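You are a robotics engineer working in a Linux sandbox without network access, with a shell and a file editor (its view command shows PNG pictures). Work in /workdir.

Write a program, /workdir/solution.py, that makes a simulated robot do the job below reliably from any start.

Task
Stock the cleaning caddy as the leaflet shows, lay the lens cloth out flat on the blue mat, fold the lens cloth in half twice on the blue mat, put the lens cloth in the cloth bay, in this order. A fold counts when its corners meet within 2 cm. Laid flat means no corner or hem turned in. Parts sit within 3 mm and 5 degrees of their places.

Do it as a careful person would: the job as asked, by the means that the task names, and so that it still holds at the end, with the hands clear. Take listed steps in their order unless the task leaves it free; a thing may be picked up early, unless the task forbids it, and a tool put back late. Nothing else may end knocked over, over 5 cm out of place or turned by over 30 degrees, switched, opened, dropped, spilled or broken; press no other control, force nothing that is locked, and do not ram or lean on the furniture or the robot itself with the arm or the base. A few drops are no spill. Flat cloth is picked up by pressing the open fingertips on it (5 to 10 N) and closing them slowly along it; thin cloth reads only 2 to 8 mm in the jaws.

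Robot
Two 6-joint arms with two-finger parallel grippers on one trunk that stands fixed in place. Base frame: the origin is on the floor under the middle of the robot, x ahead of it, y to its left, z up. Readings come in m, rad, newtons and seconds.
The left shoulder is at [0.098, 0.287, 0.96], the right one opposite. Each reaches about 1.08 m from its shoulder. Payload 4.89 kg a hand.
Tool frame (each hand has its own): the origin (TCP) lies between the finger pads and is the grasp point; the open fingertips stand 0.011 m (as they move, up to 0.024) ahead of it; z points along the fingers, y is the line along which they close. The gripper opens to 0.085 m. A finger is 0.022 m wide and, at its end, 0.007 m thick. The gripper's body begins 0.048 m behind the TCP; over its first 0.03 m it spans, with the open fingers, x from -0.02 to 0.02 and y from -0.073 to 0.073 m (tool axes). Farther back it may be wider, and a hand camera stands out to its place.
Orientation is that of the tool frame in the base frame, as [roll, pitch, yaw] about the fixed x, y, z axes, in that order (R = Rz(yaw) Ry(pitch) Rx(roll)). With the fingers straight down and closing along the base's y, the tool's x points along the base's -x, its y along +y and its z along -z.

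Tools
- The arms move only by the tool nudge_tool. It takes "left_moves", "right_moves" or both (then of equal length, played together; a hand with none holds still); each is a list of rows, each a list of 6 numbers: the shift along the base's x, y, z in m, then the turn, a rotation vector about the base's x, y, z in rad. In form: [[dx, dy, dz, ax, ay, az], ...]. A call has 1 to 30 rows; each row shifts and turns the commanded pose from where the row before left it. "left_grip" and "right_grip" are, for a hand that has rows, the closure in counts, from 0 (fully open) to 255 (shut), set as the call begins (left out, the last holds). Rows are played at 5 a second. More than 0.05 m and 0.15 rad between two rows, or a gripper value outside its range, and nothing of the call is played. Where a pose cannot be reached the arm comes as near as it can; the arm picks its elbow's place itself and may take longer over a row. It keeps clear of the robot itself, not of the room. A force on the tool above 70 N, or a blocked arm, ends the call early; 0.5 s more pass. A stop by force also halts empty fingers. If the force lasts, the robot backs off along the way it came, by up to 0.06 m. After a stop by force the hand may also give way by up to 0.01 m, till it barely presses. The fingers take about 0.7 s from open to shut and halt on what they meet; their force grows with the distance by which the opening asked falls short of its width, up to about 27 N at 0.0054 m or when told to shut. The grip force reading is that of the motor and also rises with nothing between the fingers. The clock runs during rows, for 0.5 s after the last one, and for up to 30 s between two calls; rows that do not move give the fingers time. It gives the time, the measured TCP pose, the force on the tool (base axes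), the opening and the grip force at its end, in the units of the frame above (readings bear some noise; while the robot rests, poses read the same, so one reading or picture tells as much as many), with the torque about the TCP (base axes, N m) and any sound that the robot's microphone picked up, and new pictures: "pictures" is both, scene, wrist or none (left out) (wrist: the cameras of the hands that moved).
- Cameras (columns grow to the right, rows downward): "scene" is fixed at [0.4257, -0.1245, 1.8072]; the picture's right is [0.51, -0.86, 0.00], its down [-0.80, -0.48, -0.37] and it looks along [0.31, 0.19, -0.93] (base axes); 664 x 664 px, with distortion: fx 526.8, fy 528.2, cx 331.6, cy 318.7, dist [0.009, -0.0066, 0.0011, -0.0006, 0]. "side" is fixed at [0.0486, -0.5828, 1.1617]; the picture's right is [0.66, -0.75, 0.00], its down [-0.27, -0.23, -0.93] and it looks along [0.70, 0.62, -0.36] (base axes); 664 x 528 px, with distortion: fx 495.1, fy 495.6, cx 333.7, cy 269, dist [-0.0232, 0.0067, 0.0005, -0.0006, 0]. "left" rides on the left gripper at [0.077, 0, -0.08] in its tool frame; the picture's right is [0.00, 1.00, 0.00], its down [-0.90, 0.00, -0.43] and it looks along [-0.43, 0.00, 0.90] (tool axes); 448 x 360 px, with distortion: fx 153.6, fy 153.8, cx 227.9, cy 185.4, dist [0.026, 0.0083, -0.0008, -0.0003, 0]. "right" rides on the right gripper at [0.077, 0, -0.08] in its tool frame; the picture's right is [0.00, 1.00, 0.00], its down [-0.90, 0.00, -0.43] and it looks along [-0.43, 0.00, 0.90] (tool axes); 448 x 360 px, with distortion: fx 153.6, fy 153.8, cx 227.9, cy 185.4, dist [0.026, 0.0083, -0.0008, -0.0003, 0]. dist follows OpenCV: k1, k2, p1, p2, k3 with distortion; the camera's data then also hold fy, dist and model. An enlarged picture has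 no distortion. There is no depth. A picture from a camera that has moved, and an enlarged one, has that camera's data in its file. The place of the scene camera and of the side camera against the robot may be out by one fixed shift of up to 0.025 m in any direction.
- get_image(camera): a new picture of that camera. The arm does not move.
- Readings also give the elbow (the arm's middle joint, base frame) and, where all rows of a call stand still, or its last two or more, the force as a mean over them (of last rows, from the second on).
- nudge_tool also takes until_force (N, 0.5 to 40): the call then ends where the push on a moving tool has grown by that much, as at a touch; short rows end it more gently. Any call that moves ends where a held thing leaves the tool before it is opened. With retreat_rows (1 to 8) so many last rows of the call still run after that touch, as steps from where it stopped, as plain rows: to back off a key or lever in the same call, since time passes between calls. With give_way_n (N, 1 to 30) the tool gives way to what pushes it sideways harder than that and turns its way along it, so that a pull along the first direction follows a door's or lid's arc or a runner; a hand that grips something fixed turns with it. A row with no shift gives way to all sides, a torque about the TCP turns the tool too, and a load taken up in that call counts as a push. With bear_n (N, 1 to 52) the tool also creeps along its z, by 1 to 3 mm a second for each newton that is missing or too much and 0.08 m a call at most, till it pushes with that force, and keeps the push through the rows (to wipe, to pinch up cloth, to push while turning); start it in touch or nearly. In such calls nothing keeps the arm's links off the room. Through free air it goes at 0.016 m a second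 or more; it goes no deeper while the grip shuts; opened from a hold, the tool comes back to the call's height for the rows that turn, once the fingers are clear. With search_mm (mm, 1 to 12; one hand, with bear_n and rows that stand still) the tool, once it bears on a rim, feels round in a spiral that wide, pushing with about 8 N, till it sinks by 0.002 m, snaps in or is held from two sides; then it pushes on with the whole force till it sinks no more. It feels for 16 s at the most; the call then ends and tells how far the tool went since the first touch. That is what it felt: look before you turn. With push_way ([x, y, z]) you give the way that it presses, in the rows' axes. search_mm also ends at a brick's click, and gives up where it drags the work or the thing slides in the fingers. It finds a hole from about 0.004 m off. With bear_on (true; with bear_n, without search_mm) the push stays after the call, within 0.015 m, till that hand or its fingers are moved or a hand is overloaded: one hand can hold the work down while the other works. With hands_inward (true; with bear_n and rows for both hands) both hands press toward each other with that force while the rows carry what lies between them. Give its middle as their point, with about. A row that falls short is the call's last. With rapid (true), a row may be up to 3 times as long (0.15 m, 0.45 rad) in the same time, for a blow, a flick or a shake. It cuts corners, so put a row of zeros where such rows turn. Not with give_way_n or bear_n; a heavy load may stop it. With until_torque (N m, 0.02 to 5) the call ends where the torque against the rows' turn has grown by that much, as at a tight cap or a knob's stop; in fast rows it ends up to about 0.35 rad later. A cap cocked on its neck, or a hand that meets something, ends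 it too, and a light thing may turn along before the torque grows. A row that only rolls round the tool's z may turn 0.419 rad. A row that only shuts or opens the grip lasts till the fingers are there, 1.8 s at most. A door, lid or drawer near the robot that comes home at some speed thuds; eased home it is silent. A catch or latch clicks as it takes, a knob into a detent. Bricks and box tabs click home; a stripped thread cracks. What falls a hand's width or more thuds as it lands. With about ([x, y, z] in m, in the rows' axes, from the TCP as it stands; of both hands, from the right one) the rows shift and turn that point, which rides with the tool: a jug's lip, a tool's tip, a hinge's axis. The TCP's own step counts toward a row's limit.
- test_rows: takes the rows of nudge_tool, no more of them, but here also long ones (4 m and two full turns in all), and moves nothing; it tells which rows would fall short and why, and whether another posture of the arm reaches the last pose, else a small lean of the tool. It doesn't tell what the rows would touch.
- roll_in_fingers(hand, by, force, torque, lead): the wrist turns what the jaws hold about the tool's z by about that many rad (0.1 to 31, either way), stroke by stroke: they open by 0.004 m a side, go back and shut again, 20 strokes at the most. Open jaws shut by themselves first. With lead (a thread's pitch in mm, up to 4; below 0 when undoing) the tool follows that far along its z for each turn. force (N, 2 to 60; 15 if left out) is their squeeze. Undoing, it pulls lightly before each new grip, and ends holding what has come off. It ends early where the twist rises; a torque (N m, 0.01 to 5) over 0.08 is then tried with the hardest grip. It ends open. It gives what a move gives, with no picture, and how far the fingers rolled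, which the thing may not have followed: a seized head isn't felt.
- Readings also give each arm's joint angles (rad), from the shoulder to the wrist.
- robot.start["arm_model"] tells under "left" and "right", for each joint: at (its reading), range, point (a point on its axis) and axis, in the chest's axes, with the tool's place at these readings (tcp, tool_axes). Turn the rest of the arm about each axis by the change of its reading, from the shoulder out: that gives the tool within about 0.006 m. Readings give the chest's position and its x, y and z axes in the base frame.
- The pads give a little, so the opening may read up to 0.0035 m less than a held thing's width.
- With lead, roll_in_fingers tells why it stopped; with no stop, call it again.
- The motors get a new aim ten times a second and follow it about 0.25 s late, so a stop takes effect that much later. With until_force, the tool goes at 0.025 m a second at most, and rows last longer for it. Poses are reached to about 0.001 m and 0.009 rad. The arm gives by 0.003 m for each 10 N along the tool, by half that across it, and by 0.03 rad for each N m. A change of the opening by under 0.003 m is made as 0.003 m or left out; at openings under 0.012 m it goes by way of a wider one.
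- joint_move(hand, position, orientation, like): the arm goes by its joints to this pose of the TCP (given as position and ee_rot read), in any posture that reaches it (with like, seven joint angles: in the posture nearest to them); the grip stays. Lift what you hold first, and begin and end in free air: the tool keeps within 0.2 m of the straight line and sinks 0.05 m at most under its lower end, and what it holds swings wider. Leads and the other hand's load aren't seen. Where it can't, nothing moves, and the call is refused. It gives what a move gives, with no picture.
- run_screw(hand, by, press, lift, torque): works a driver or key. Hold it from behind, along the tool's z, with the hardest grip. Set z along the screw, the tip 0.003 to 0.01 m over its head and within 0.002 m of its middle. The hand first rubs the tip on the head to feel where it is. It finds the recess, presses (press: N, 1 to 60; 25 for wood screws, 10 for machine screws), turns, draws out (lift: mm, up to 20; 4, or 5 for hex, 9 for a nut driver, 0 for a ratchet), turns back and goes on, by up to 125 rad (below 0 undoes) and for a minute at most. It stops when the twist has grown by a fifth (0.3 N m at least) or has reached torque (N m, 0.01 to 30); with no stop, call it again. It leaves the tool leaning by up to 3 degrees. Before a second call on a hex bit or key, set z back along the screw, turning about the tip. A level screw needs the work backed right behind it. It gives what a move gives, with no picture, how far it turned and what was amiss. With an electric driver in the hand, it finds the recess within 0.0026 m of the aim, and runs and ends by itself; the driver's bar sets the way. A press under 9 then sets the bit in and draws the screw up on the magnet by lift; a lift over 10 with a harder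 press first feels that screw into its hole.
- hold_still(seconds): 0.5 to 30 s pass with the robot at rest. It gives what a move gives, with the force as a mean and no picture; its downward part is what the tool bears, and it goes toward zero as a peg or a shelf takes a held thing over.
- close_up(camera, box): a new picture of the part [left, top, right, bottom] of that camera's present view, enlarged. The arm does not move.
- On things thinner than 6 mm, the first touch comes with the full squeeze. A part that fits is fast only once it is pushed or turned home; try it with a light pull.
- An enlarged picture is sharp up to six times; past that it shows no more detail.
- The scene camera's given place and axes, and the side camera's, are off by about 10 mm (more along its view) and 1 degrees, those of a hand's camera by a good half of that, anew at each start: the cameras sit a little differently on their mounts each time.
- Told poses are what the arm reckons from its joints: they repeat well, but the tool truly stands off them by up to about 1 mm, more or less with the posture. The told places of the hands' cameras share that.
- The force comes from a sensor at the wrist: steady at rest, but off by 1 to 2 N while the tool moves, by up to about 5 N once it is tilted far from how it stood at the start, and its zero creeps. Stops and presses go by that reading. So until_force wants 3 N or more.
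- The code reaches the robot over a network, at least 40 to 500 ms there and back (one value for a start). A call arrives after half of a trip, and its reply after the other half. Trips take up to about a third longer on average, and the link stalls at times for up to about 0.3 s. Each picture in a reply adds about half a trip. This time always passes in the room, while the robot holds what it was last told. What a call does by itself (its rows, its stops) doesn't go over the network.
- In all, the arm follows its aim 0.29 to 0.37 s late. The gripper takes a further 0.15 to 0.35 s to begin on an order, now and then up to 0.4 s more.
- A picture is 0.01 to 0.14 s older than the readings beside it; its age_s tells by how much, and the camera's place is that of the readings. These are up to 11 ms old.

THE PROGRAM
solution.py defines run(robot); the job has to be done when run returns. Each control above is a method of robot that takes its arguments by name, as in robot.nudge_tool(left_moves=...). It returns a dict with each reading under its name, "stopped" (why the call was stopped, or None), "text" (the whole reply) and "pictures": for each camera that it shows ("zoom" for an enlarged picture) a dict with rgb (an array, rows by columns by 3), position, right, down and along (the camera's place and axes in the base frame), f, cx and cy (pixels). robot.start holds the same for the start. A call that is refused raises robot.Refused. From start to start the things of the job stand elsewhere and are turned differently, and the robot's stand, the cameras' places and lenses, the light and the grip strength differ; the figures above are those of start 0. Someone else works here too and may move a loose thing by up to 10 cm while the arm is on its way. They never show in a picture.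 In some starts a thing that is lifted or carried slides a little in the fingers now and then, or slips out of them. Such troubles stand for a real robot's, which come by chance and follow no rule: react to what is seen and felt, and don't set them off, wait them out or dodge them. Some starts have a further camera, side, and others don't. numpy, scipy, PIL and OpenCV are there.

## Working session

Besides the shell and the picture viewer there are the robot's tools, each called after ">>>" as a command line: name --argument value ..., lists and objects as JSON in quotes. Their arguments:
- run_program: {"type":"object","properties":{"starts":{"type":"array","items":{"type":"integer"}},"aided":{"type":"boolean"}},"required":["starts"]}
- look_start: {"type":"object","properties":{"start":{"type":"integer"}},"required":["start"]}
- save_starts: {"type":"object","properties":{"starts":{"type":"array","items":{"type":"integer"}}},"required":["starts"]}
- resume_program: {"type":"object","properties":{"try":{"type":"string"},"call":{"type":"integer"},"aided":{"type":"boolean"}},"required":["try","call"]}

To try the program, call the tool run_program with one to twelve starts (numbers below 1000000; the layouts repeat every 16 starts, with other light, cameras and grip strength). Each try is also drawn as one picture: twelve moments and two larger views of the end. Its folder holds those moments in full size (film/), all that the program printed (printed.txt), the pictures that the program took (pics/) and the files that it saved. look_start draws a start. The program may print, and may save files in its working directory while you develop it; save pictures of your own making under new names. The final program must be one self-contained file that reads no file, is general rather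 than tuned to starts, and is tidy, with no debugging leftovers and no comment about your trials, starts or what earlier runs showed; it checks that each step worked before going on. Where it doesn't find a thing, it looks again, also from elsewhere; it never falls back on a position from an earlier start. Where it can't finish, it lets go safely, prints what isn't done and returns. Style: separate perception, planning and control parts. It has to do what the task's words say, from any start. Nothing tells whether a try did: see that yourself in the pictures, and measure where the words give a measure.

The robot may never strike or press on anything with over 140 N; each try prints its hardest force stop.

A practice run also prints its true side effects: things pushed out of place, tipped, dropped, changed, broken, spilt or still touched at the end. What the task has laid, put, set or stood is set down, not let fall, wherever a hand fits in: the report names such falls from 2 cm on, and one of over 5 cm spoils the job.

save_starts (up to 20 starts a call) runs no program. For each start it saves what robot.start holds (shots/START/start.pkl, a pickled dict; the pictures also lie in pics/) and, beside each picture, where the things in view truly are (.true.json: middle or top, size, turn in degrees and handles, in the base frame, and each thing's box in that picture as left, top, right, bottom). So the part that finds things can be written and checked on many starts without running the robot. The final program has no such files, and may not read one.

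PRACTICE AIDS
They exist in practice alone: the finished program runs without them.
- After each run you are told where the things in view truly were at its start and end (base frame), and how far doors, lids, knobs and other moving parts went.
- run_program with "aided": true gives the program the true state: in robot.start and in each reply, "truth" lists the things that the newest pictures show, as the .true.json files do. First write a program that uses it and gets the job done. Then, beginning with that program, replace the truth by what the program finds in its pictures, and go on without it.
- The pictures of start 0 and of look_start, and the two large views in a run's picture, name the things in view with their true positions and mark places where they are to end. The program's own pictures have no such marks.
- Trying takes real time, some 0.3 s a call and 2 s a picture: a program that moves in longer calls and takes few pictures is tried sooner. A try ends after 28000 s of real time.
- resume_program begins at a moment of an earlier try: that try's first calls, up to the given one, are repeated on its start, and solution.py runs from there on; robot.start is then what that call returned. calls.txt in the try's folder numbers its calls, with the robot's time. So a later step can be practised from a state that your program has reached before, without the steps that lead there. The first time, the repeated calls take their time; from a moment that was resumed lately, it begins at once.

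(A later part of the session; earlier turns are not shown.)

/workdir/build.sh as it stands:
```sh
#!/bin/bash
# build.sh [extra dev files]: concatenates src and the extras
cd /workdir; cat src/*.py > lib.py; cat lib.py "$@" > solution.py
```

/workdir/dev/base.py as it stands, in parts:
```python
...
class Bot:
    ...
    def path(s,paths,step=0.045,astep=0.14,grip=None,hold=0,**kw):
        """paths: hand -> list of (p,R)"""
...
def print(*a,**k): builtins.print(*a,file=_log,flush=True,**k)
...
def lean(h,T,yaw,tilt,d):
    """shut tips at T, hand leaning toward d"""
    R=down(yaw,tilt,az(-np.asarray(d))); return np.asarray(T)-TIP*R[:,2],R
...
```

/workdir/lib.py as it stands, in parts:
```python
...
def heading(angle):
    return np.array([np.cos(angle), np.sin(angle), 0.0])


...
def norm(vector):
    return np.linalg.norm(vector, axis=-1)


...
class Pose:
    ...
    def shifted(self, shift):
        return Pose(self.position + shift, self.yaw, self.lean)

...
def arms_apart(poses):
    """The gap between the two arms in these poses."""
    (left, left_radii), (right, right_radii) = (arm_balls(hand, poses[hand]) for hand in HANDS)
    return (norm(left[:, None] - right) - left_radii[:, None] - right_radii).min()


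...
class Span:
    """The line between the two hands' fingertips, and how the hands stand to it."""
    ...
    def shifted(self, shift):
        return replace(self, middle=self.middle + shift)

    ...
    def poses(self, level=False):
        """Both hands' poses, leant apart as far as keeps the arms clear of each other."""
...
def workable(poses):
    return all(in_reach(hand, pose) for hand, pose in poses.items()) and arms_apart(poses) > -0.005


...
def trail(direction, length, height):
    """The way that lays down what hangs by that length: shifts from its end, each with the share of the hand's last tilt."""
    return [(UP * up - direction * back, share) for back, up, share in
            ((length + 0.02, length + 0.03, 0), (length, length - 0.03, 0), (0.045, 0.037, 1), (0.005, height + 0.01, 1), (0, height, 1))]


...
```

```bash
cd /workdir && cat src/n_stock.py dev/e18.py dev/e23.py mw.py; ls runs | tail -30
```

```text
# ---------------------------------------------------------------- planning: taking and placing the parts

HEADROOM = 0.018    # under a carried part


def hand_points(opening):
    """Points on the outside of a hand, in the tool frame."""
    tip, half = TIP - tip_setback(opening), opening / 2
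    sections = np.array([(0.011, half + 0.008, tip), (0.011, half + 0.014, tip - 0.016), (0.014, half + 0.022, tip - 0.037),
                         (0.020, min(half + 0.04, 0.073), -0.035), (0.020, 0.060 + half * 0.3, -0.048), (0.040, 0.06, -0.08)])
    sections = np.vstack([sections, (sections[1:] + sections[:-1]) / 2])
    points = [section * (i, j, 1) for section in sections for i in (-1, 0, 1) for j in (-1, 1)]
    points += [(x, y, tip) for x in (-0.011, 0.011) for y in (-half, half)]
    points += [(x, y, z) for x, z in ((-0.02, -0.048), (0.02, -0.048), (-0.04, -0.08), (0.045, -0.07)) for y in (-0.03, 0, 0.03)]
    points += [(x, y, -0.062) for x in (0.06, 0.08, 0.10) for y in (-0.025, 0, 0.025)]
    return np.vstack([points] + [circle(0, 0, radius, z, 10) for radius, z in ((0.045, -0.115), (0.05, -0.15), (0.06, -0.19))])


def hand_clearance(pose, opening, obstacles):
    points = pose.position + hand_points(opening) @ pose.axes.T
    return min((part.distance(points).min() for part in obstacles), default=1.0)


class Relief:
    """The height of all that lies and stands on the bench, on a grid. Each shape is the corners of a convex thing."""
    CELL = 0.004

    def __init__(self, mat, shapes):
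        self.mat, self.origin = mat, mat[:2] - [0.5, 1.0]
        self.heights = np.full((250, 520), mat[3] - MAT_THICKNESS, np.float32)
        for points in sorted(shapes, key=lambda points: points[:, 2].max()):
            cv2.fillConvexPoly(self.heights, cv2.convexHull(self.cells(points)[:, ::-1].copy()), float(points[:, 2].max()))
        self.heights = cv2.dilate(self.heights, np.ones((3, 3)))

    def cells(self, points):
        cells = np.rint((points[..., :2] - self.origin) / self.CELL).astype(np.int32)
        return np.clip(cells, 0, np.array(self.heights.shape, np.int32) - 1)

    def lack(self, points):
        """How far a set of points must rise to be clear of it all."""
        cells = self.cells(points)
        return (self.heights[cells[..., 0], cells[..., 1]] - points[..., 2]).max(axis=-1)

    def clears(self, hand, pose, opening):
        balls, radii = arm_balls(hand, pose)
        return max(self.lack(pose.position + hand_points(opening)[6:] @ pose.axes.T), self.lack(balls - np.outer(radii, UP)) + 0.015) < 0


def pitched(position, yaw, pitch):
    """A pose leant about the line along which the fingers close; above 0 the camera comes underneath."""
    return Pose(np.asarray(position, float), yaw, leaning(-heading(yaw), pitch))


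def pitch_of(pose):
    return pose.lean @ leaning(-heading(pose.yaw), 1.0)


def holding(kind, foot, yaw, pitch):
    """The pose that holds an upright part with its foot at a point."""
    pose = pitched(foot + UP * (kind.grip_height + 0.010 + FINGER / 2 * abs(np.sin(pitch))), yaw, pitch)
    return pose.shifted(-(TIP - tip_setback(kind.grip_width) - 0.010) * pose.axes[:, 2])


def standing_up(held, foot, yaw):
    """The pose in which a part, given in the tool frame, stands upright with its foot at a point."""
    pose = pitched(foot, yaw, np.arctan2(-held.axes[0, 2], -held.axes[2, 2]))
    return pose.shifted(-pose.axes @ held.foot)


@dataclass
class Transfer:
    grip: Pose
    width: float
    put_yaw: float = None   # None: the part is to be stood up on the bench first


def plan_transfer(hand, part, seat, obstacles):
    """The turns of the hand that take an upright part and set it down at a seat with the most room, or None."""
    kind, plans = part.kind, []

    def options(place, pitch, play):
        yaws = arm_bearing(hand, place.foot) + np.linspace(-2.8, 2.8, 41)
        if kind.length:
            yaws = [usable_yaw(hand, place.foot, bearing(place.axes[:, 1]) + half) for half in (0, np.pi)]
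        poses = [holding(kind, place.foot, yaw, pitch) for yaw in yaws]
        return [(pose, hand_clearance(pose, kind.grip_width + 2 * play, obstacles)) for pose in poses
                if in_reach(hand, pose.raised(0.11))]

    for pitch in (0.0, 0.25, -0.25, 0.5, -0.5):
        if plans and abs(pitch) > 0.3:
            break
        for (take, room_a), (put, room_b) in product(options(part, pitch, 0.007), options(seat, pitch, 0.004)):
            room = min(room_a, 0.015) + min(room_b, 0.012) + 3 * min(room_a, room_b, 0.004)
            effort = 0.0012 * (abs(put.yaw - take.yaw) + 0.5 * abs(put.yaw)) + 0.015 * abs(pitch)
            plans.append((room - effort, Transfer(take, kind.grip_width, put.yaw)))
    return max(plans, key=lambda plan: plan[0])[1] if plans else None


def plan_pick_up(hand, part, obstacles, relief):
    """A grip across a fallen part: leant toward its top, so that it can be stood up, or else from straight above."""
    kind, toward_top = part.kind, bearing(part.axes[:, 2])
    width = kind.length if kind.length and abs(part.axes[2, 0]) > 0.7 else 2 * kind.radius
    waist = part.foot + 0.45 * kind.height * part.axes[:, 2]
    floor = part.bottom
    for half, pitch in ((np.pi, 0.6), (0, -1.0), (np.pi, 0.0), (0, 0.0), (np.pi, 0.3), (np.pi, -0.3), (0, 0.3), (0, -0.3)):
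        pose = pitched(waist, usable_yaw(hand, waist, toward_top + half), pitch)
        lowest = (pose.position + hand_points(width) @ pose.axes.T)[:, 2].min()
        away = UP - pose.axes[:, 2]
        pose = pose.shifted(away / away[2] * max(0.0, floor + 0.002 - lowest))
        if (in_reach(hand, pose.raised(0.12)) and hand_clearance(pose, width + 0.012, obstacles) > 0.002
                and (abs(pitch) < 0.5 or relief.clears(hand, pose.raised(0.004), width + 0.012))):
            return Transfer(pose, width)
    return None


def plan_set_down(hand, held, now, spots, relief):
    """The pose that stands a held part on the nearest of some spots; if the grip forbids that, lays it there."""
    stands = abs(pitch_of(standing_up(held, now.position, 0.0))) < 1.25
    for spot in spots:
        if stands:
            yaws = sorted(arm_bearing(hand, spot) + np.linspace(-2.8, 2.8, 15), key=lambda yaw: abs(yaw - now.yaw))
            poses = [standing_up(held, spot, yaw) for yaw in yaws]
        else:
            part = held.carried(now)
            turning = bearing(arm_root(hand) - spot) - bearing(part.axes[:, 2])
            height = now.position[2] - part.bottom
            poses = [pitched(spot + UP * height, usable_yaw(hand, spot, now.yaw + turning + off), pitch_of(now))
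                     for off in (0, 0.5, -0.5)]
        for pose in poses:
            if in_reach(hand, pose.raised(0.1)) and relief.clears(hand, pose.raised(0.004), 0.07):
                return pose
    return None


def cheapest_path(costs, first, last):
    """The cells of a grid that lead from one cell to another at the least cost."""
    cells = np.arange(costs.size).reshape(costs.shape)
    pairs = ((cells[1:], cells[:-1], 1.0), (cells[:, 1:], cells[:, :-1], 1.0),
             (cells[1:, 1:], cells[:-1, :-1], 1.41), (cells[1:, :-1], cells[:-1, 1:], 1.41))
    graph = sum(csr_matrix((length * (costs.flat[a.ravel()] + costs.flat[b.ravel()]), (a.ravel(), b.ravel())), (costs.size,) * 2)
                for a, b, length in pairs)
    following = csgraph.dijkstra(graph, False, cells[tuple(last)], True)[1]
    path = [cells[tuple(first)]]
    while following[path[-1]] >= 0:
        path.append(following[path[-1]])
    return np.column_stack(np.unravel_index(path, costs.shape))


def carry_way(hand, held, width, start, goal, relief):
    """Poses from over one pose to over another. They lead round things where they can, and keep off the bench's edge."""
    load = np.vstack([hand_points(width), held.skin(0.012)[0][::3], held.ring(0, held.kind.radius)])

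    def turned(share):
        return pitched(np.zeros(3), start.yaw + share * (goal.yaw - start.yaw),
                       pitch_of(start) + share * (pitch_of(goal) - pitch_of(start)))

    ends, cell = np.array([start.position, goal.position]) * [1, 1, 0], 0.01
    corner = ends.min(axis=0) - [0.12, 0.08, 0]
    counts = (np.ptp(ends, axis=0)[:2] + [0.24, 0.16]) // cell + 1
    grid = corner + cell * np.stack(np.meshgrid(*map(np.arange, counts), [0], indexing="ij"), axis=-1)[:, :, 0]
    needs = np.max([relief.lack(grid[:, :, None] + load @ turned(share).axes.T) for share in (0, 0.5, 1)], axis=0)
    costs = (1 + 70 * (needs - needs.min()) + 900 * np.maximum(-0.1 - local(grid, relief.mat)[..., 0], 0) ** 2
             + 300 * np.maximum(norm((grid - arm_root(hand))[..., :2]) - 0.89, 0))
    cells = cheapest_path(costs, *np.rint((ends - corner)[:, :2] / cell).astype(int))
    path = uniform_filter1d(np.vstack([ends[[0, 0]], grid[tuple(cells.T)], ends[[1, 1]]]), 3, axis=0, mode="nearest")
    lengths = np.r_[0, np.cumsum(norm(np.diff(path, axis=0)))]
    turning = np.hypot(goal.yaw - start.yaw, pitch_of(goal) - pitch_of(start))
    shares = np.linspace(0, 1, 4 * int(max(lengths[-1] / 0.025, turning / 0.13)) + 5)
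    poses = [turned(share).shifted([np.interp(share * lengths[-1], lengths, c) for c in path.T]) for share in shares]
    needs = maximum_filter1d([relief.lack(pose.position + load @ pose.axes.T) for pose in poses], 9)
    return [pose.raised(need + HEADROOM) for pose, need in zip(poses[::4], needs[::4])]


# ---------------------------------------------------------------- planning: moving the caddy

CADDY_GRIPS = (     # place in the caddy's frame, turn of the hand against it, width, opening
    ((0.028, 0.040), 0.0, 0.0235, 0.038),
    ((0.0, -0.163), 0.0, 0.004, 0.026),
    ((0.098, -0.015), np.pi / 2, 0.004, 0.026),
    ((-0.098, -0.015), np.pi / 2, 0.004, 0.026),
)


def caddy_gap(pose, points):
    """How far the nearest of some points lies outside the caddy's footprint."""
    outside = abs(local(points, pose)[:, :2]) - np.array(CADDY) / 2
    return np.where(outside.max(axis=1) > 0, norm(np.maximum(outside, 0)), outside.max(axis=1)).min()


def stocking_place(mat, occupied):
    """A pose on the mat, wells toward the parts, where the left hand reaches them best."""
    best = None
    for x, y, yaw in product(np.arange(-0.11, 0.01, 0.02), np.arange(-0.14, 0.03, 0.02), np.arange(-0.1, 0.35, 0.1)):
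        pose = np.array([*placed([x, y, 0], mat)[:2], mat[2] + yaw])
        if caddy_gap(pose, occupied) < 0.035 or local(placed(rectangle(0, 0, CADDY, 0), pose), mat)[:, 0].min() < -0.215:
            continue
        wells = placed([(*kind.well, 0) for kind in KINDS], pose)
        cost = max(0.86, norm(wells[:, :2] - arm_root("left")[:2]).max()) + 0.05 * abs(yaw) + 0.05 * abs(y + 0.03)
        if best is None or cost < best[0]:
            best = cost, pose


def caddy_route(start, goal, mat):
    """Poses that take the caddy to a goal; a wide turn is made where there is room for it, beside the mat's middle."""
    turning = wrap(goal[2] - start[2])
    stops = [start, np.array([*goal[:2], start[2] + turning])]
    if abs(turning) > 0.5:
        x, y = local(at(start, 0), mat)[:2]
        spot = placed([np.clip(x, -0.06, 0.0), np.clip(y, -0.3, -0.17), 0], mat)[:2]
        stops[1:1] = [np.array([*spot, start[2]]), np.array([*spot, start[2] + turning])]
    return [a + (b - a) * share for a, b in zip(stops, stops[1:])
            for share in np.linspace(0, 1, int(max(norm((b - a)[:2]) / 0.03, abs(b[2] - a[2]) / 0.12)) + 2)[1:]]


def plan_drag(hand, caddy, route, filled, obstacles):
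    """The grip on the caddy that follows most of the route with the least twist on the fingers.

    Gives the hand's poses from the grip on, the width held and the opening, or None.
    """
    plans = []
    for (spot, twist, width, opening), half in product(CADDY_GRIPS, (0, np.pi)):
        tip = caddy.point(*spot, 0.020)
        first = tips_at(hand, tip, usable_yaw(hand, tip, caddy.pose[2] + twist + half), level=True)
        if not in_reach(hand, first) or hand_clearance(first, opening, obstacles) < 0.004 or (width > 0.01) == bool(filled):
            continue
        poses = [first]
        for pose in route:
            turned = about_z(pose[2] - caddy.pose[2])
            step = Pose(placed(local(first.position, caddy.pose), pose), first.yaw + pose[2] - caddy.pose[2], turned @ first.lean)
            if not in_reach(hand, step):
                break
            poses.append(step)
        way = local(at(route[-1], 0), caddy.pose)
        lever = np.array([-spot[0], 0.055 - spot[1], 0])
        twisting = abs(np.cross(lever, unit(way))[2]) + norm(lever) * min(1.0, abs(route[-1][2] - caddy.pose[2]))
        plans.append((len(poses) / len(route) - 2 * twisting - 0.01 * abs(first.yaw), poses, width, opening))
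    return max(plans, key=lambda plan: plan[0])[1:] if plans else None

def run(robot):
    robot=Spy(robot); body=Body(robot); bench=Bench(body); n=int(os.getcwd().split('start')[-1]); rng=np.random.default_rng(n)
    try:
        bench.measure(); log(bench.mat,TRUTH['blue mat']['top'])
        if n<16: stock_caddy(body,bench)
        else:
            bench.look_for_caddy(); bench.look_for_heap(); bench.look_for_parts()
            occupied = np.vstack([bench.heap] + [part.ring(0, part.kind.radius) for part in bench.loose.values()])
            kind=KINDS[n%7]; g,_=take_part(body,bench,kind); R=bench.relief(); now=body.pose('left')
            spot=[s for s in bench.free_spots(now.position,R) if s[0]>bench.mat[0]-0.06 and s[1]>bench.mat[1]+0.1][0]
            body.move({'left':[now.raised(0.11)]}); yaw=rng.uniform(-1.5,1.5)
            p=pitched(spot+UP*0.16,yaw,-0.85); body.move({'left':[p]},rest=1); g.holds()
            body.move({'left':[p.raised(spot[2]+0.003-g.held.carried(p).bottom)]},step=0.02); body.jaws({'left':0.075}); body.move({'left':[p]})
            bench.fallen.add(kind); bench.look_for_parts(); log('LAID',TRUTH[kind.name])
            occupied = np.vstack([bench.heap] + [points for part in bench.loose.values() for _,points in part.pieces()])
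            move_caddy(body, bench, stocking_place(bench.mat, occupied), 0.02)
            stock_part(body,bench,kind)
    except Trouble as e: log('TROUBLE',e)
    finally: dump(bench)
X=np.array([1.,0,0]); Y=np.array([0,1.,0])
def r1(b,bench):
    b.park(); c=look_at_cloth(bench)
    cs=sight_corners(bench,'left',c.middle,0.19); A=max(cs,key=lambda k:min(k.notch,1)+50*k.point[2])
    a=min(sight_corners(bench,'left',A.point,0.05),key=lambda k:norm(k.point-A.point)); a=replace(A,point=a.point,inward=a.inward); tl=corner_turn('left',a,1)
    if not take_raised_corner(bench,'left',a,tl): return
    p=b.pose('left'); u=a.unfolded; T=at(p.tip,a.point[2])
    log(b.move({'left':[tips_at('left',T+u*k+UP*h,p.yaw,leaning(u,t)) for k,h,t in ((0.4,0.06,0.35),(0.8,0.04,0.7),(1.15,0.012,0.9))]},step=0.02))
    if not holds(b,'left'): return
    c=look_at_cloth(bench); H=b.tip('left'); cs=[c.corner(i) for i in c.tips]
    def fit(k): return min(k.notch,1)-abs(norm(k.point-H)-0.26)*15
    B=max(cs,key=fit); B=max(sight_corners(bench,'right',B.point,0.07),key=fit); tr=corner_turn('right',B,1)
    if not take_raised_corner(bench,'right',B,tr): return
    s=span_now(b); L=0.29; yaws=np.array([b.pose('left').yaw+tl,b.pose('right').yaw+tr])
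    end=Span(at(bench.point(0.128,0),level(bench)),np.pi/2,0.25,yaws-np.pi/2)
    top=replace(end,middle=at(bench.point(-0.12,0),level(bench)+L+0.04),width=0.255)
    if follow(b,[s,replace(s.shifted(UP*0.08),width=min(s.width,top.width)),top]): return
    top=draw_taut(b,top,0.30)
    return lay_span(b,top,replace(end,width=top.width),X,L,0.004)
def mid(side): return side[len(side)//2]
def fold_two(b,bench,a,c,w,F,x,L,tilt,h):
    s=best_span(at(a,level(bench)),at(c,level(bench))); P={k:on_fingertips(p) for k,p in s.poses(True).items()}; log('span',s,workable(P))
    come_over(b,P,w); pinch(b,P,w,F); log('pinch',[b.opening(k) for k in HANDS])
    s=span_now(b); s=replace(s,width=s.width-0.003); top=replace(s.shifted(UP*(L+0.03)),angle=np.pi/2); log(follow(b,[s,s.shifted(UP*(L+0.02)),top],0.025)); top=draw_taut(b,top,s.width+0.025)
    return lay_span(b,top,replace(top,middle=at(bench.point(x,0),level(bench)),tilt=-tilt),-X,L,h)
def run(robot):
    b,bench,n=setup(robot); depth,drop,t1,f2,w2,F2,cy,ins=VAR[n]; log(VAR[n]); PAR.update(depth=depth,drop={'left':drop,'right':drop+0.002})
    try:
        bench.measure()
        if not r1(b,bench): return
        c=look(b,bench,'r1'); l,r=mid(side_toward(c,Y)),mid(side_toward(c,-Y)); u=unit(l-r)
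        fold_two(b,bench,l-u*0.016,r+u*0.016,0.05,7,-0.12,0.13,t1,0.012); c=look(b,bench,'f1',level(bench)+0.004)
        u=unit(side_toward(c,Y).mean(0)-side_toward(c,-Y).mean(0)); m=(side_toward(c,Y).mean(0)+side_toward(c,-Y).mean(0))/2
        e=side_toward(c,X); e=unit(e[0]-e[-1]); v=np.cross(e,UP); v*=np.sign(v[0]); near,far=c.edge(m,-v),c.edge(m,v); log(near,far)
        if f2=='two': fold_two(b,bench,near+v*0.018,far-v*0.038,w2,F2,-0.08,0.13,t1,0.014)
        else:
            P=at(near+f2*(far-near),level(bench)+0.002); p=on_fingertips(tips_at('right',P,bearing(v),level=True)); come_over(b,{'right':p},w2); pinch(b,{'right':p},w2,F2); log('pinch',b.opening('right'))
            b.move({'right':[tips_at('right',P+UP*0.16,p.yaw)]},step=0.02); log(lay_by_hand(b,'right',at(bench.point(-0.08,0),level(bench)),np.pi/2,-X,0.13,0.016,t1),b.opening('right')); let_go(b,['right'],-X)
        c=look(b,bench,'f2',level(bench)+0.008); side=side_toward(c,-X); v=np.cross(UP,unit(side[-1]-side[0])); K=c.edge(c.middle,-v); fl=bench.mat[3]; yaw=bearing(v)+np.pi/2
        if cy=='face':
            w=0.04; th=0.7; M=at(K+v*(ins+w/2*np.cos(th)),fl+(w/2+0.007)*np.sin(th)+0.0005); p=tips_at('right',M,yaw,leaning(-v,th)); q=p.shifted(-v*(ins+0.015))
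            come_over(b,{'right':q},w); b.move({'right':[q,p]},step=0.01,rest=1); log(b.force('right')); b.jaws({'right':0.02}); b.jaws({'right':0})
        else:
            w=0.036; p=tips_at('right',at(K+v*ins,fl+0.004),yaw); come_over(b,{'right':p},w); pinch(b,{'right':p},w,4)
        log('carry',b.opening('right')); T=b.tip('right'); b.move({'right':[tips_at('right',T+v*0.04+UP*0.07,yaw),tips_at('right',T+v*0.08+UP*0.19,yaw)]},step=0.02); wpic(b,'right','hang',0.1)
        Bay=TRUTH['cloth bay']; E=np.array(Bay['top']); t=wrap(np.radians(Bay['yaw']),np.pi/4); d=-heading(t)
        log(lay_by_hand(b,'right',E+d*0.058,t+np.pi/2,d,0.135,0.02,0.25),b.opening('right'),b.force('right')); b.stay(['right'],2,{'right':0.03}); b.move({'right':[b.pose('right').raised(0.08)]},step=0.02); look(b,bench,'bay',0.752,E)
    finally: dump(bench)
VAR={14:(.019,.004,.3,.5,.05,7,'face',.008),30:(.019,.004,.6,.5,.07,10,'face',.015),62:(.019,.005,.0,'two',.05,7,'sq',.010),78:(.021,.004,.3,.4,.06,10,'sq',.006),
     1:(.019,.004,.3,'two',.06,10,'face',.008),17:(.019,.005,.6,.55,.06,7,'sq',.010),33:(.021,.003,.3,.5,.04,10,'face',.004),
     2:(.019,.004,.6,'two',.06,7,'face',.012),18:(.019,.004,.3,.5,.06,10,'sq',.014),12:(.019,.004,.3,.45,.05,10,'face',.012),28:(.021,.005,.6,'two',.05,10,'sq',.008),11:(.019,.005,.3,.6,.05,7,'face',.008)}
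#!/usr/bin/env python3
"""mw.py out height perrow batch pattern starts... : pictures (w*, t*) matching a regex, in order"""
import sys,cv2,numpy as np,glob,re,os
out,H,per,batch,pat=sys.argv[1],int(sys.argv[2]),int(sys.argv[3]),sys.argv[4],sys.argv[5]; groups=[]
for s in sys.argv[6:]:
    fs=sorted([f for f in glob.glob(f'runs/{batch}_start{s}/[tw][0-9]*.png') if re.search(pat,os.path.basename(f))],key=lambda f:int(re.search(r'/[tw](\d+)',f)[1])); ims=[]
    for f in fs:
        i=cv2.imread(f)
        if i.shape[1]>i.shape[0]: d=(i.shape[1]-i.shape[0])//2; i=i[:,d:d+i.shape[0]]
        i=cv2.resize(i,(H,H),interpolation=cv2.INTER_AREA); cv2.putText(i,s+' '+os.path.basename(f)[1:-4],(3,14),0,0.45,(255,0,255),1); ims.append(i)
    if ims: groups.append(np.hstack(ims))
rows=[np.hstack(groups[k:k+per]) for k in range(0,len(groups),per)]
W=max(r.shape[1] for r in rows)
cv2.imwrite(out,np.vstack([np.pad(r,((0,0),(0,W-r.shape[1]),(0,0))) for r in rows]))
027_start2
027_start30
027_start46
027_start62
027_start78
027_start94
028_start1
028_start11
028_start12
028_start14
028_start17
028_start18
028_start2
028_start28
028_start30
028_start33
028_start62
028_start78
029_start110
029_start126
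029_start14
029_start142
029_start158
029_start174
029_start190
029_start30
029_start46
029_start62
029_start78
029_start94
```

```bash
cd /workdir && python3 mw.py v/a.png 330 2 028 '^t.*(f1|f2)' 14 30 62 78 1 17 33 2 18 12 28 11; ls runs/023_start1 | head -30; grep -il "side" runs/023_start1/*.txt; cat dev/e20.py dev/e21.py dev/e22.py | cut -c1-260
```

```text
calls.txt
film
film.png
log.txt
pics
printed.txt
solution.py
views.pkl
def wpic(b,h,tag):
    NS[0]+=1; save('w%d%s'%(NS[0],tag),b.view(h,b.tip(h),0.05))
def slide(b,bench,shift,force):
    A,B=own()[:2]; P=at(A+0.58*(B-A)+[-0.035,0,0],0.757); p=tips_at('left',P,0.0,level=True)
    over(b,{'left':p},0.085); b.move({'left':[p.raised(-0.008)]},step=0.02); b.stay(['left'],5,bear_n=force,push_way=DOWN); log('slide z',b.tip('left'),b.force('left'))
    b.shift({'left':shift},14,bear_n=force,push_way=DOWN); log('slid',b.tip('left'),b.force('left')); b.move({'left':[b.pose('left').raised(0.05)]})
def squeeze(b,h,K,n,depth,z,w,press=0):
    P=at(K+heading(n)*(depth-0.011),z); yaw=min((usable_yaw(h,P,n+k) for k in (0,np.pi)),key=lambda y:abs(y+SIDE[h]*1.2))
    p=on_fingertips(tips_at(h,P,yaw,level=True)); over(b,{h:p},w); b.move({h:[p.raised(0.003-tip_setback(w) if press else 0)]},step=0.02); wpic(b,h,'open')
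    if press:
        b.stay([h],4,bear_n=press,push_way=DOWN); b.stay([h],2,{h:0},bear_n=press,push_way=DOWN)
    else:
        for u in (w-0.02,w-0.04,0):
            if u==0 or u>0.012: b.jaws({h:u})
    b.move({h:[b.pose(h).raised(0.025)]},step=0.02); wpic(b,h,'up'); log('squeezed',h,b.opening(h),'yaw',yaw,'lean',norm(p.lean)); return yaw-n
def whip(b,s,tw,mode):
    if mode=='shake':
        for _ in range(2): b.play({h:[[0.06,0,0,0,0,0],[-0.12,0,0,0,0,0],[0.12,0,0,0,0,0],[-0.06,0,0,0,0,0]] for h in HANDS},rapid=True)
    if mode=='bounce':
        b.play({h:[[0,0,0.1,0,0,0],[0]*6,[0,0,-0.1,0,0,0],[0]*6]*2 for h in HANDS},rapid=True)
    if mode=='tilt':
        w=s.width; T={h:s.middle+SIDE[h]*w/2*(heading(s.angle)*np.cos(0.9)+UP*np.sin(0.9))+UP*0.04 for h in HANDS}; P=s.poses(twists=tw)
        b.move({h:[tips_at(h,T[h],P[h].yaw,leaning(s.outward(h),0.5)),P[h]] for h in HANDS},step=0.03)
def lay2(b,bench,yaws,width,end,sign,mode='',length=0.29,most=0.31):
    s=now(b); tw0={h:b.pose(h).yaw-s.angle for h in HANDS}; tw={h:yaws[h]-end.angle for h in HANDS}
    top=Span(at([bench.mat[0]-0.03,end.middle[1]],level(bench)+length+0.045),end.angle,width); stops=spans_along([s,s.shifted(UP*0.08),top]); N=len(stops)
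    P=[x.poses(twists={h:tw0[h]+(tw[h]-tw0[h])*(k+1)/N for h in HANDS}) for k,x in enumerate(stops)]; log(b.move({h:[p[h] for p in P] for h in HANDS},step=0.035,until_force=None) if 0 else b.move({h:[p[h] for p in P] for h in HANDS},step=0.035))
    top=taut(b,top,most); whip(b,top,tw,mode); end=replace(end,width=top.width); d=sign*end.ahead; flat=replace(end,tilt=0)
    follow(b,[top,flat.shifted(-d*(length+0.03)+UP*(length+0.03)),flat.shifted(-d*length+UP*(length-0.025)),end.shifted(-d*0.05+UP*0.04),end.shifted(-d*0.005+UP*0.02)],tw)
    down(b,end,0.004,tw); wpic(b,'left','down'); b.stay(HANDS,2,{h:0.03 for h in HANDS}); rise(b,d*2)
def edge_round(b,bench,c,kind,inner,tilt):
    C=own(); K=C[[0,3]]; w=0.045; e=unit((K[1]-K[0])*[1,1,0]); n=np.cross(e,UP); n*=np.sign(n@(C.mean(0)-K[0])); z=level(bench)
    s=best_span(at(K[0]+e*0.014+n*(inner-w/2),z),at(K[1]-e*0.014+n*(inner-w/2),z)); P={h:on_fingertips(p) for h,p in s.poses(True).items()}
    over(b,P,w); pinch(b,P,w); wpic(b,'left','edge'); b.move({h:[b.pose(h).raised(0.03)] for h in HANDS},step=0.02); wpic(b,'left','edgeup'); wpic(b,'right','edgeup'); log([b.opening(h) for h in HANDS])
    lay2(b,bench,{'left':-np.pi/2,'right':np.pi/2},now(b).width-0.004,Span(at(bench.point(-0.125,0),z),np.pi/2,0,-tilt),-1)
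def run(robot):
    robot=Spy(robot); b=Body(robot); bench=Bench(b); n=int(os.getcwd().split('start')[-1]); M=TRUTH['blue mat']['top']; bench.mat=np.array([M[0],M[1],0,M[2]])
    force,second,par,mode,inner,tilt=VAR[n]; log(VAR[n]); b.park(); look(b,bench,'heap'); fl=0.740
    if force: slide(b,bench,[-0.03,-0.25,0],force); look(b,bench,'slid'); fl=0.742
    C=own(); rot=bearing(C[1]-C[0])-np.radians(-91.3); end=Span(at([0.69,bench.mat[1]],level(bench)),np.pi/2,0,-0.8)
    if second=='D':
        r=squeeze(b,'right',C[3],np.radians(72)+rot,0.018,C[3][2]+par,0.055); l=squeeze(b,'left',C[0],np.radians(-124)+rot,0.022,C[0][2]-0.007,0.055)
        yaws={'left':usable_yaw('left',end.middle,l-0.785),'right':usable_yaw('right',end.middle,r+0.785)}; width=0.2
    else:
        l=squeeze(b,'left',C[0],np.radians(-124)+rot,0.022,C[0][2]-0.007,0.055)
        if second=='B': r=squeeze(b,'right',C[1],np.pi+rot,par,fl,0.032,3); width=0.2
        else: r=squeeze(b,'right',C[1],np.pi+rot+0.6,0.026,fl+0.0045,0.05,7); width=0.2
        yaws={'left':b.pose('left').yaw+0.7,'right':b.pose('right').yaw-(0.7 if second=='B' else 0)}
    log('yaws',yaws); lay2(b,bench,yaws,width,end,-1,mode); c=look(b,bench,'r1'+second)
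    edge_round(b,bench,c,'par',inner,tilt); look(b,bench,'r2')
VAR={14:(0,'B',.009,'',.037,.5),30:(0,'B',.013,'tilt',.030,.5),46:(6,'B',.011,'shake',.022,.5),62:(3,'B',.015,'bounce',.015,.5),
     78:(6,'D',-.002,'',.037,.8),94:(9,'D',-.006,'shake',.030,.8),110:(4,'D',-.010,'',.022,.8),126:(6,'D',-.004,'bounce',.030,.2),
     142:(0,'b',0,'tilt',.030,.8),158:(0,'b',0,'shake',.022,.8),174:(0,'b',0,'bounce',.037,.2),190:(6,'b',0,'tilt',.026,.5)}
def face(b,A,n,th,depth,dz,w=0.024):
    e=heading(n+np.pi/4); M=A+heading(n-np.pi/4)*0.010+e*depth+UP*dz
    p=tips_at('left',M,usable_yaw('left',M,bearing(e)+np.pi/2),leaning(-e,th),level=False); back=p.shifted(-e*0.025)
    b.move({'left':[back.raised(0.12),back.raised(0.02)]},{'left':w}); b.move({'left':[back,p]},step=0.012,rest=1); wpic(b,'left','open'); log('force',b.force('left'),'tip',b.tip('left')-A,p.lean,p.yaw)
    b.jaws({'left':0}); return p
def sq(b,A,n,th,depth,dz,w):
    P=A+heading(n)*(depth-0.011)+UP*dz; p=tips_at('left',P,usable_yaw('left',P,n),leaning(heading(n-np.pi/2),th),level=True)
    over(b,{'left':p},w); b.move({'left':[p]},step=0.02); wpic(b,'left','open')
    for u in (w-0.02,w-0.04,0):
        if u==0 or u>0.012: b.jaws({'left':u})
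    return p
def run(robot):
    b,bench,n=setup(robot); kind,th,depth,dz,w=VAR[n]; log(VAR[n]); b.view('scene'); cl('heap'); C=own(); A=C[0]
    rot=bearing(C[3]-C[0])-np.radians(-81.5); nn=np.radians(-124)+rot; P0=at(A+[-0.08,-0.12,0],0.745)
    p=(face if kind=='f' else sq)(b,A,nn,th,depth,dz,w); log('opening',b.opening('left'))
    b.move({'left':[p.raised(0.03)]},step=0.02); wpic(b,'left','up'); cl('up'); log('opening',b.opening('left'))
    def at_(d,k):
        T=p.tip+d
        if kind=='f': return tips_at('left',T,max(p.yaw-k*np.pi,-2.9),leaning([0,1,0],th))
        return tips_at('left',T,p.yaw,leaning([-1,0,0],k*0.9))
    log(b.move({'left':[at_([-0.05,0,0.06],0.4),at_([-0.10,0,0.04],0.8),at_([-0.14,0,0.01],1)]},step=0.02)); peek(b,'back',P0)
    log(b.move({'left':[at_([-0.20,-0.03,0.01],1),at_([-0.22,-0.12,0.01],1)]},step=0.02)); peek(b,'drag',P0); log('opening',b.opening('left'))
VAR={14:('f',.8,.012,0,.024),30:('f',.8,.008,0,.024),46:('f',.8,.016,0,.024),62:('f',.8,.020,.002,.024),78:('f',.5,.012,0,.03),94:('f',.5,.016,.002,.03),
     0:('f',.8,.013,0,.024),9:('f',.8,.013,0,.024),110:('s',0,.022,-.003,.055),126:('s',0,.016,-.005,.04),142:('s',0,.016,-.003,.04),158:('s',.4,.018,-.003,.04)}
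PAR={}
def cors(cs,views):
    T=own(); log('[%d %.0f] corners'%(CLOCK[1],CLOCK[0]))
    for c in cs:
        j=norm(T-c.point).argmin(); log('    ',c.point,'in %.0f ang %.0f notch %.2f side %d'%(np.degrees(c.inward),np.degrees(c.angle),c.notch,c.side),c.unfolded[:2],'ABCD'[j],np.round((c.point-T[j])*1000,1) if norm(c.point-T[j])<0.02 else '')
def lay(b,bench,turns,way,tilt,bounce,z=0.004):
    s=span_now(b); L=0.29; yaws=np.array([b.pose(h).yaw+turns[h] for h in HANDS])
    end=Span(at(bench.point(way*0.128,0),level(bench)),np.pi/2,0.25,yaws-np.pi/2,way*tilt); d=way*end.ahead; log('yaws',yaws)
    top=replace(end,tilt=0,middle=at(bench.point(-0.08,0),level(bench)+L+0.045),width=max(min(s.width,0.262),0.245))
    log(follow(b,[s,replace(s.shifted(UP*0.08),width=min(s.width,top.width)),top])); top=draw_taut(b,top,0.305); end=replace(end,width=top.width); flat=replace(end,tilt=0)
    if bounce: b.play({h:[[0,0,0.07,0,0,0],[0]*6,[0,0,-0.07,0,0,0],[0]*6]*2 for h in HANDS},rapid=True)
    log(follow(b,[top,flat.shifted(-d*(L+0.02)+UP*(L+0.03)),flat.shifted(-d*L+UP*(L-0.025)),end.shifted(-d*0.05+UP*0.04),end.shifted(-d*0.005+UP*0.02)]))
    P={h:on_fingertips(p).raised(z) for h,p in end.poses().items()}; log(b.move({h:[p] for h,p in P.items()},step=0.01),[(p.yaw,norm(p.lean)) for p in P.values()],[b.opening(h) for h in HANDS])
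    b.stay(HANDS,2,{h:0.035 for h in HANDS}); rise(b,d*2)
def run(robot):
    b,bench,n=setup(robot); way,long,bounce,dA,dB,d2,w2,t2=VAR[n]; log(VAR[n]); PAR.update(depth={'left':dA,'right':dB},drop={'left':0.002,'right':0.005})
    try:
        bench.measure(); log(bench.mat); b.park(); c=look_at_cloth(bench)
        cs=sight_corners(bench,'left',c.middle,0.19); A=max(cs,key=lambda k:min(k.notch,1)+50*k.point[2])
        a=min(sight_corners(bench,'left',A.point,0.05),key=lambda k:norm(k.point-A.point)); a=replace(A,point=a.point,inward=a.inward)
        tl=corner_turn('left',a,1) if way>0 else wrap(corner_turn('left',a,-1)); log('turn',tl)
        if not take_raised_corner(bench,'left',a,tl): return
        p=b.pose('left'); u=a.unfolded; T=at(p.tip,a.point[2])
        log(b.move({'left':[tips_at('left',T+u*k+UP*h,p.yaw,leaning(u,t)) for k,h,t in ((0.4,0.06,0.35),(0.8,0.04,0.7),(1.15,0.012,0.9))]},step=0.02)); peek(b,'back',T+[-0.08,-0.12,0])
        c=look_at_cloth(bench); H=b.tip('left'); cs=[c.corner(i) for i in c.tips]; cors(cs,None)
        def fit(k): return min(k.notch,1)-abs(norm(k.point-H)-0.26)*15
        B=max(cs,key=fit); B=max(sight_corners(bench,'right',B.point,0.07),key=fit)
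        tr=corner_turn('right',B,1) if way>0 else wrap(corner_turn('right',B,-1)); tr=tr if long else wrap(tr); log('turn',tr)
        if not take_raised_corner(bench,'right',B,tr): return
        lay(b,bench,{'left':tl,'right':tr},way,0 if way>0 else 0.8,bounce); c=look(b,bench,'r1')
        side=side_toward(c,np.array([-1.,0,0])); ks={}; P={}
        for h,k in zip(HANDS,sorted((side[0],side[-1]),key=lambda p:-p[1])):
            k=min(sight_corners(bench,h,k,0.05),key=lambda q:norm(q.point-k)); ks[h]=k=replace(k,point=at(k.point,bench.floor(k.point)+CLOTH_THICKNESS),notch=0); P[h]=corner_grip(h,k,d2,corner_turn(h,k,-1)); b.move({h:[P[h].raised(0.08)]})
        come_over(b,P,w2); ok=pinch(b,P,w2,5); log('pinch',[b.opening(h) for h in HANDS]); b.move({h:[P[h].raised(0.025)] for h in HANDS},step=0.015); wpic(b,'left','flat'); log([b.opening(h) for h in HANDS])
        if not all(holds(b,h) for h in HANDS): return
        lay(b,bench,{h:corner_turn(h,ks[h],-1) for h in HANDS},-1,t2,0); look(b,bench,'r2')
    finally: dump(bench)
VAR={14:(1,1,0,.016,.016,.020,.024,.3),30:(1,1,1,.016,.016,.024,.03,.8),46:(1,0,0,.016,.018,.030,.035,.3),62:(1,1,0,.019,.018,.024,.024,.0),
     1:(1,1,0,.016,.016,.030,.03,.8),2:(1,1,0,.016,.016,.024,.03,.3),11:(1,0,1,.019,.014,.020,.03,.8),12:(1,1,0,.019,.016,.024,.035,.5),
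     78:(-1,0,0,.016,.016,.030,.035,.5),94:(-1,0,1,.014,.016,.016,.03,.5),17:(-1,0,0,.019,.018,.024,.024,.8),18:(-1,0,0,.016,.014,.036,.04,.5)}
```

View /workdir/v/a.png

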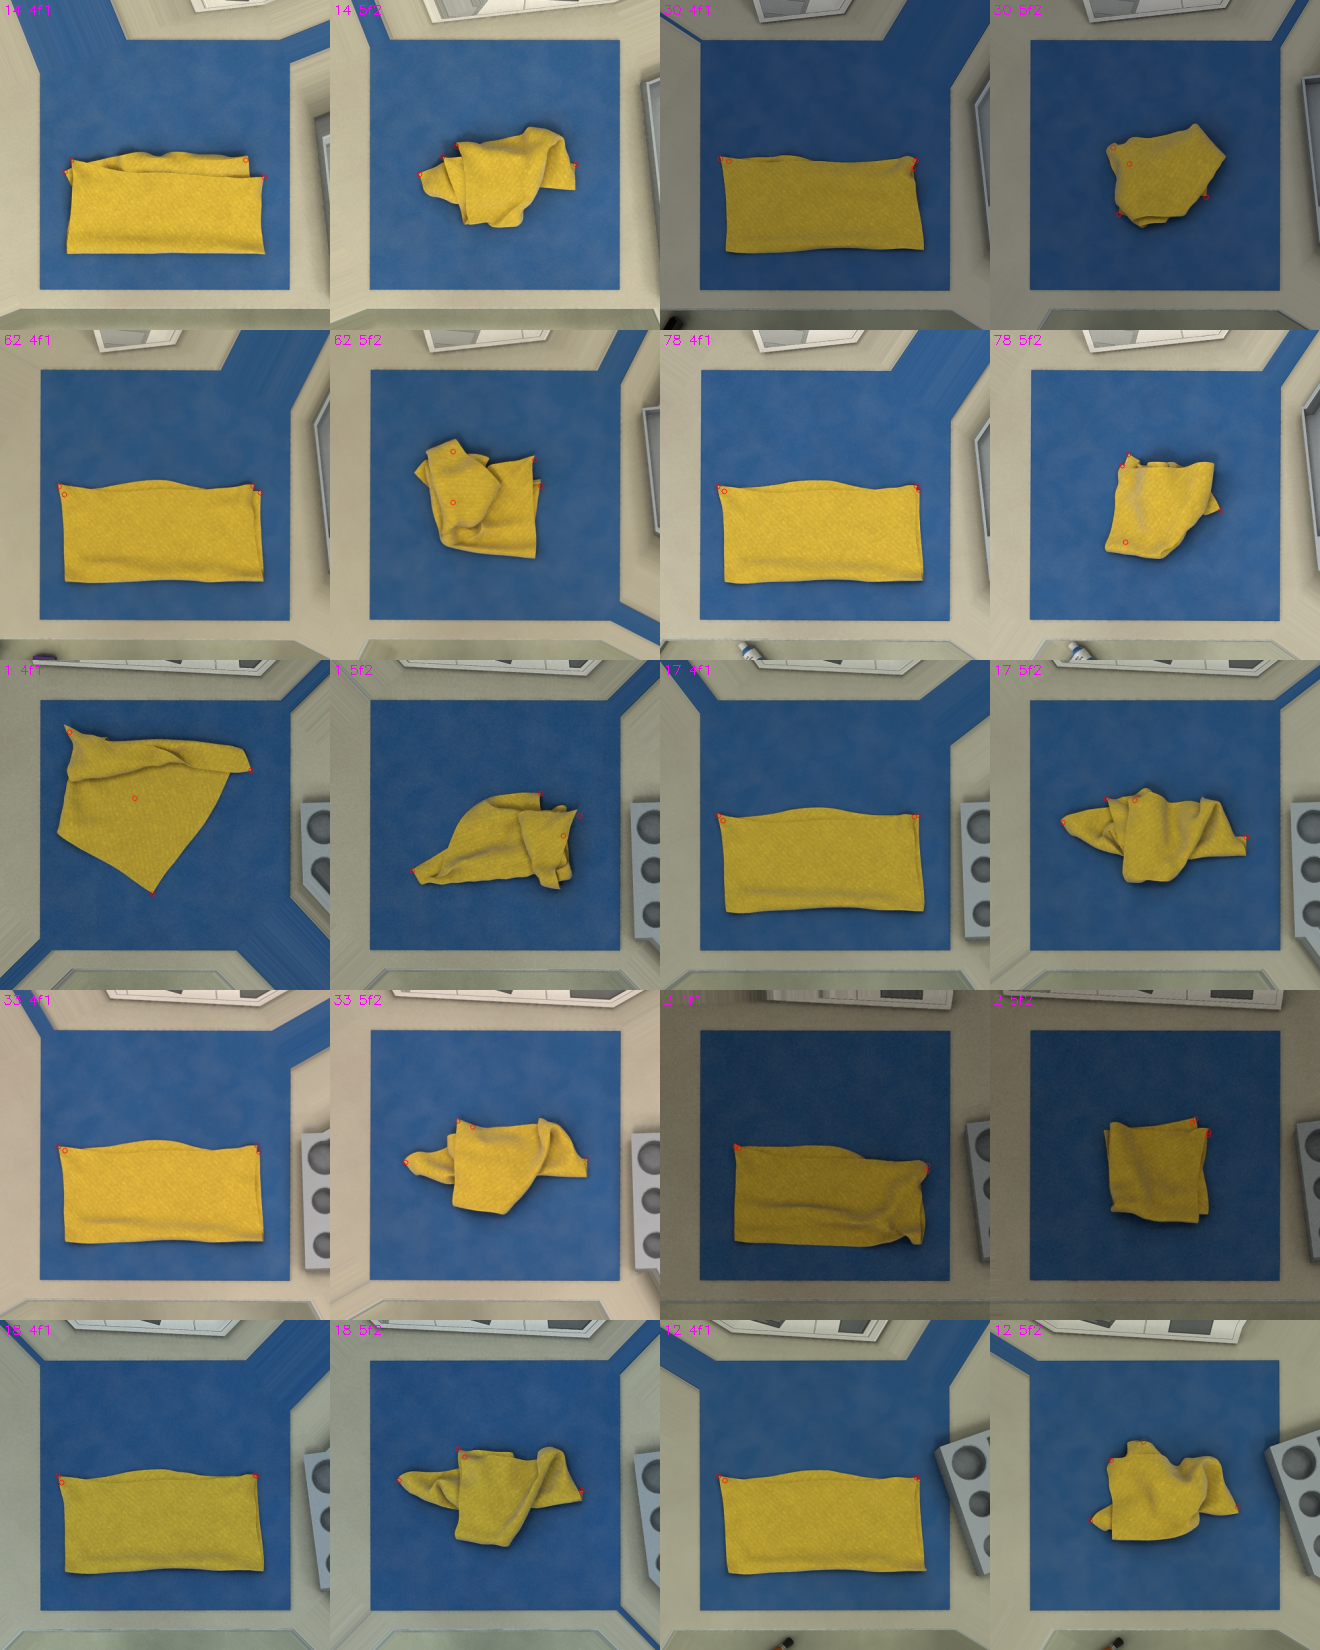

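```bash
cd /workdir && ./build.sh && cat > /tmp/f.py <<'E'
import sys; sys.path.insert(0,'/workdir')
from lib import *
np.set_printoptions(precision=2,suppress=True,linewidth=200)
for mx,my in ((0.818,-0.125),(0.868,-0.125),(0.818,0.025),(0.868,0.025)):
  print('mat',mx,my)
  for phi in (0,0.4,0.6,0.8,1.0,1.2,1.57):
    ah=heading(phi); ac=heading(phi+np.pi/2)
    ext=np.array([0.08*abs(ah[0])+0.157*abs(ac[0]),0.08*abs(ah[1])+0.157*abs(ac[1]),0])
    room=np.maximum(0.18-ext,0)*[1,1,0]
    c=np.array([mx-room[0],np.clip(-0.1,my-room[1],my+room[1]),0.745])
    end=Span(c-ah*0.06,np.pi/2+phi,0.265,np.array([-np.pi,0.0]))
    out=[]
    for tw in ((-np.pi,0.),(0.,0.),(-np.pi,-np.pi),(0.,-np.pi)):
      L=[];ok=True
      for sh,_ in trail(-ah,0.13,0.012):
        P=replace(end.shifted(sh),twists=np.array(tw)).poses(); L.append([norm(p.lean) for p in P.values()]); ok&=workable(P)
      out.append((ok,np.max(L,0),P))
    s=Span(c,phi if phi>0 else 0.0,0.135,splay=np.array([0.3,0.0]))
    P=s.poses(True)
    print('  phi',phi,c[:2],'F1',out[0][0],out[0][1],'F2',workable(P),[p.lean[:2] for p in P.values()],'%.3f'%arms_apart(P),[round(p.yaw,2) for p in P.values()])
E
python3 /tmp/f.py
```

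```text
mat 0.818 -0.125
  phi 0 [ 0.72 -0.1 ] F1 True [0. 0.] F2 True [array([-0.  ,  0.04]), array([ 0.  , -0.28])] 0.009 [np.float64(-3.14), np.float64(0.0)]
  phi 0.4 [ 0.77 -0.12] F1 True [0. 0.] F2 True [array([ 0.07, -0.17]), array([ 0.12, -0.29])] 0.007 [np.float64(-2.74), np.float64(0.4)]
  phi 0.6 [ 0.79 -0.12] F1 True [0.   0.14] F2 True [array([ 0.18, -0.26]), array([ 0.18, -0.26])] 0.010 [np.float64(-2.54), np.float64(0.6)]
  phi 0.8 [ 0.81 -0.11] F1 True [0.   0.26] F2 False [array([ 0.6 , -0.59]), array([ 0.43, -0.42])] -0.047 [np.float64(-2.34), np.float64(0.8)]
  phi 1.0 [ 0.81 -0.1 ] F1 True [0.   0.34] F2 False [array([ 0.71, -0.45]), array([ 0.5 , -0.32])] -0.046 [np.float64(-2.14), np.float64(1.0)]
  phi 1.2 [ 0.81 -0.1 ] F1 True [0.   0.36] F2 True [array([-0.28,  0.11]), array([0., 0.])] 0.081 [np.float64(-1.94), np.float64(1.2)]
  phi 1.57 [ 0.8 -0.1] F1 True [0.08 0.3 ] F2 True [array([-0.3,  0. ]), array([0., 0.])] 0.081 [np.float64(-1.57), np.float64(1.57)]
mat 0.868 -0.125
  phi 0 [ 0.77 -0.1 ] F1 True [0.04 0.  ] F2 True [array([ 0.  , -0.14]), array([ 0.  , -0.48])] 0.012 [np.float64(-3.14), np.float64(0.0)]
  phi 0.4 [ 0.82 -0.12] F1 True [0.02 0.16] F2 False [array([ 0.22, -0.52]), array([ 0.23, -0.55])] -0.012 [np.float64(-2.74), np.float64(0.4)]
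  phi 0.6 [ 0.84 -0.12] F1 True [0.   0.32] F2 False [array([ 0.47, -0.69]), array([ 0.34, -0.5 ])] -0.053 [np.float64(-2.54), np.float64(0.6)]
  phi 0.8 [ 0.86 -0.11] F1 True [0.   0.44] F2 False [array([ 0.6 , -0.59]), array([ 0.43, -0.42])] -0.047 [np.float64(-2.34), np.float64(0.8)]
  phi 1.0 [ 0.86 -0.1 ] F1 True [0.   0.54] F2 False [array([ 0.71, -0.45]), array([ 0.5 , -0.32])] -0.046 [np.float64(-2.14), np.float64(1.0)]
  phi 1.2 [ 0.86 -0.1 ] F1 True [0.   0.58] F2 False [array([ 0.78, -0.3 ]), array([ 0.56, -0.22])] -0.048 [np.float64(-1.94), np.float64(1.2)]
  phi 1.57 [ 0.85 -0.1 ] F1 True [0.16 0.49] F2 True [array([-0.3,  0. ]), array([0., 0.])] 0.081 [np.float64(-1.57), np.float64(1.57)]
mat 0.818 0.025
  phi 0 [0.72 0.  ] F1 True [0. 0.] F2 True [array([0.  , 0.26]), array([ 0.  , -0.08])] 0.012 [np.float64(-3.14), np.float64(0.0)]
  phi 0.4 [0.77 0.02] F1 True [0.   0.14] F2 True [array([-0.09,  0.2 ]), array([ 0.02, -0.04])] 0.009 [np.float64(-2.74), np.float64(0.4)]
  phi 0.6 [0.79 0.02] F1 True [0.  0.3] F2 True [array([-0.14,  0.2 ]), array([0., 0.])] 0.022 [np.float64(-2.54), np.float64(0.6)]
  phi 0.8 [0.81 0.01] F1 True [0.   0.42] F2 True [array([-0.22,  0.21]), array([0., 0.])] 0.055 [np.float64(-2.34), np.float64(0.8)]
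  phi 1.0 [ 0.81 -0.  ] F1 True [0.  0.5] F2 True [array([-0.25,  0.16]), array([0., 0.])] 0.080 [np.float64(-2.14), np.float64(1.0)]
  phi 1.2 [ 0.81 -0.02] F1 True [0.  0.5] F2 True [array([-0.28,  0.11]), array([0., 0.])] 0.081 [np.float64(-1.94), np.float64(1.2)]
  phi 1.57 [ 0.8  -0.07] F1 True [0.08 0.35] F2 True [array([-0.3,  0. ]), array([0., 0.])] 0.081 [np.float64(-1.57), np.float64(1.57)]
mat 0.868 0.025
  phi 0 [0.77 0.  ] F1 True [0. 0.] F2 True [array([-0.  ,  0.08]), array([ 0.  , -0.28])] 0.015 [np.float64(-3.14), np.float64(0.0)]
  phi 0.4 [0.82 0.02] F1 True [0.   0.32] F2 True [array([ 0.01, -0.02]), array([ 0.11, -0.26])] 0.011 [np.float64(-2.74), np.float64(0.4)]
  phi 0.6 [0.84 0.02] F1 True [0.  0.5] F2 True [array([ 0.03, -0.05]), array([ 0.11, -0.17])] 0.007 [np.float64(-2.54), np.float64(0.6)]
  phi 0.8 [0.86 0.01] F1 True [0.   0.64] F2 True [array([ 0.1, -0.1]), array([ 0.11, -0.11])] 0.013 [np.float64(-2.34), np.float64(0.8)]
  phi 1.0 [ 0.86 -0.  ] F1 True [0.   0.74] F2 True [array([ 0.32, -0.21]), array([ 0.27, -0.17])] 0.008 [np.float64(-2.14), np.float64(1.0)]
  phi 1.2 [ 0.86 -0.02] F1 True [0.   0.74] F2 False [array([ 0.78, -0.3 ]), array([ 0.56, -0.22])] -0.046 [np.float64(-1.94), np.float64(1.2)]
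  phi 1.57 [ 0.85 -0.07] F1 True [0.16 0.53] F2 True [array([-0.3,  0. ]), array([0., 0.])] 0.081 [np.float64(-1.57), np.float64(1.57)]
```

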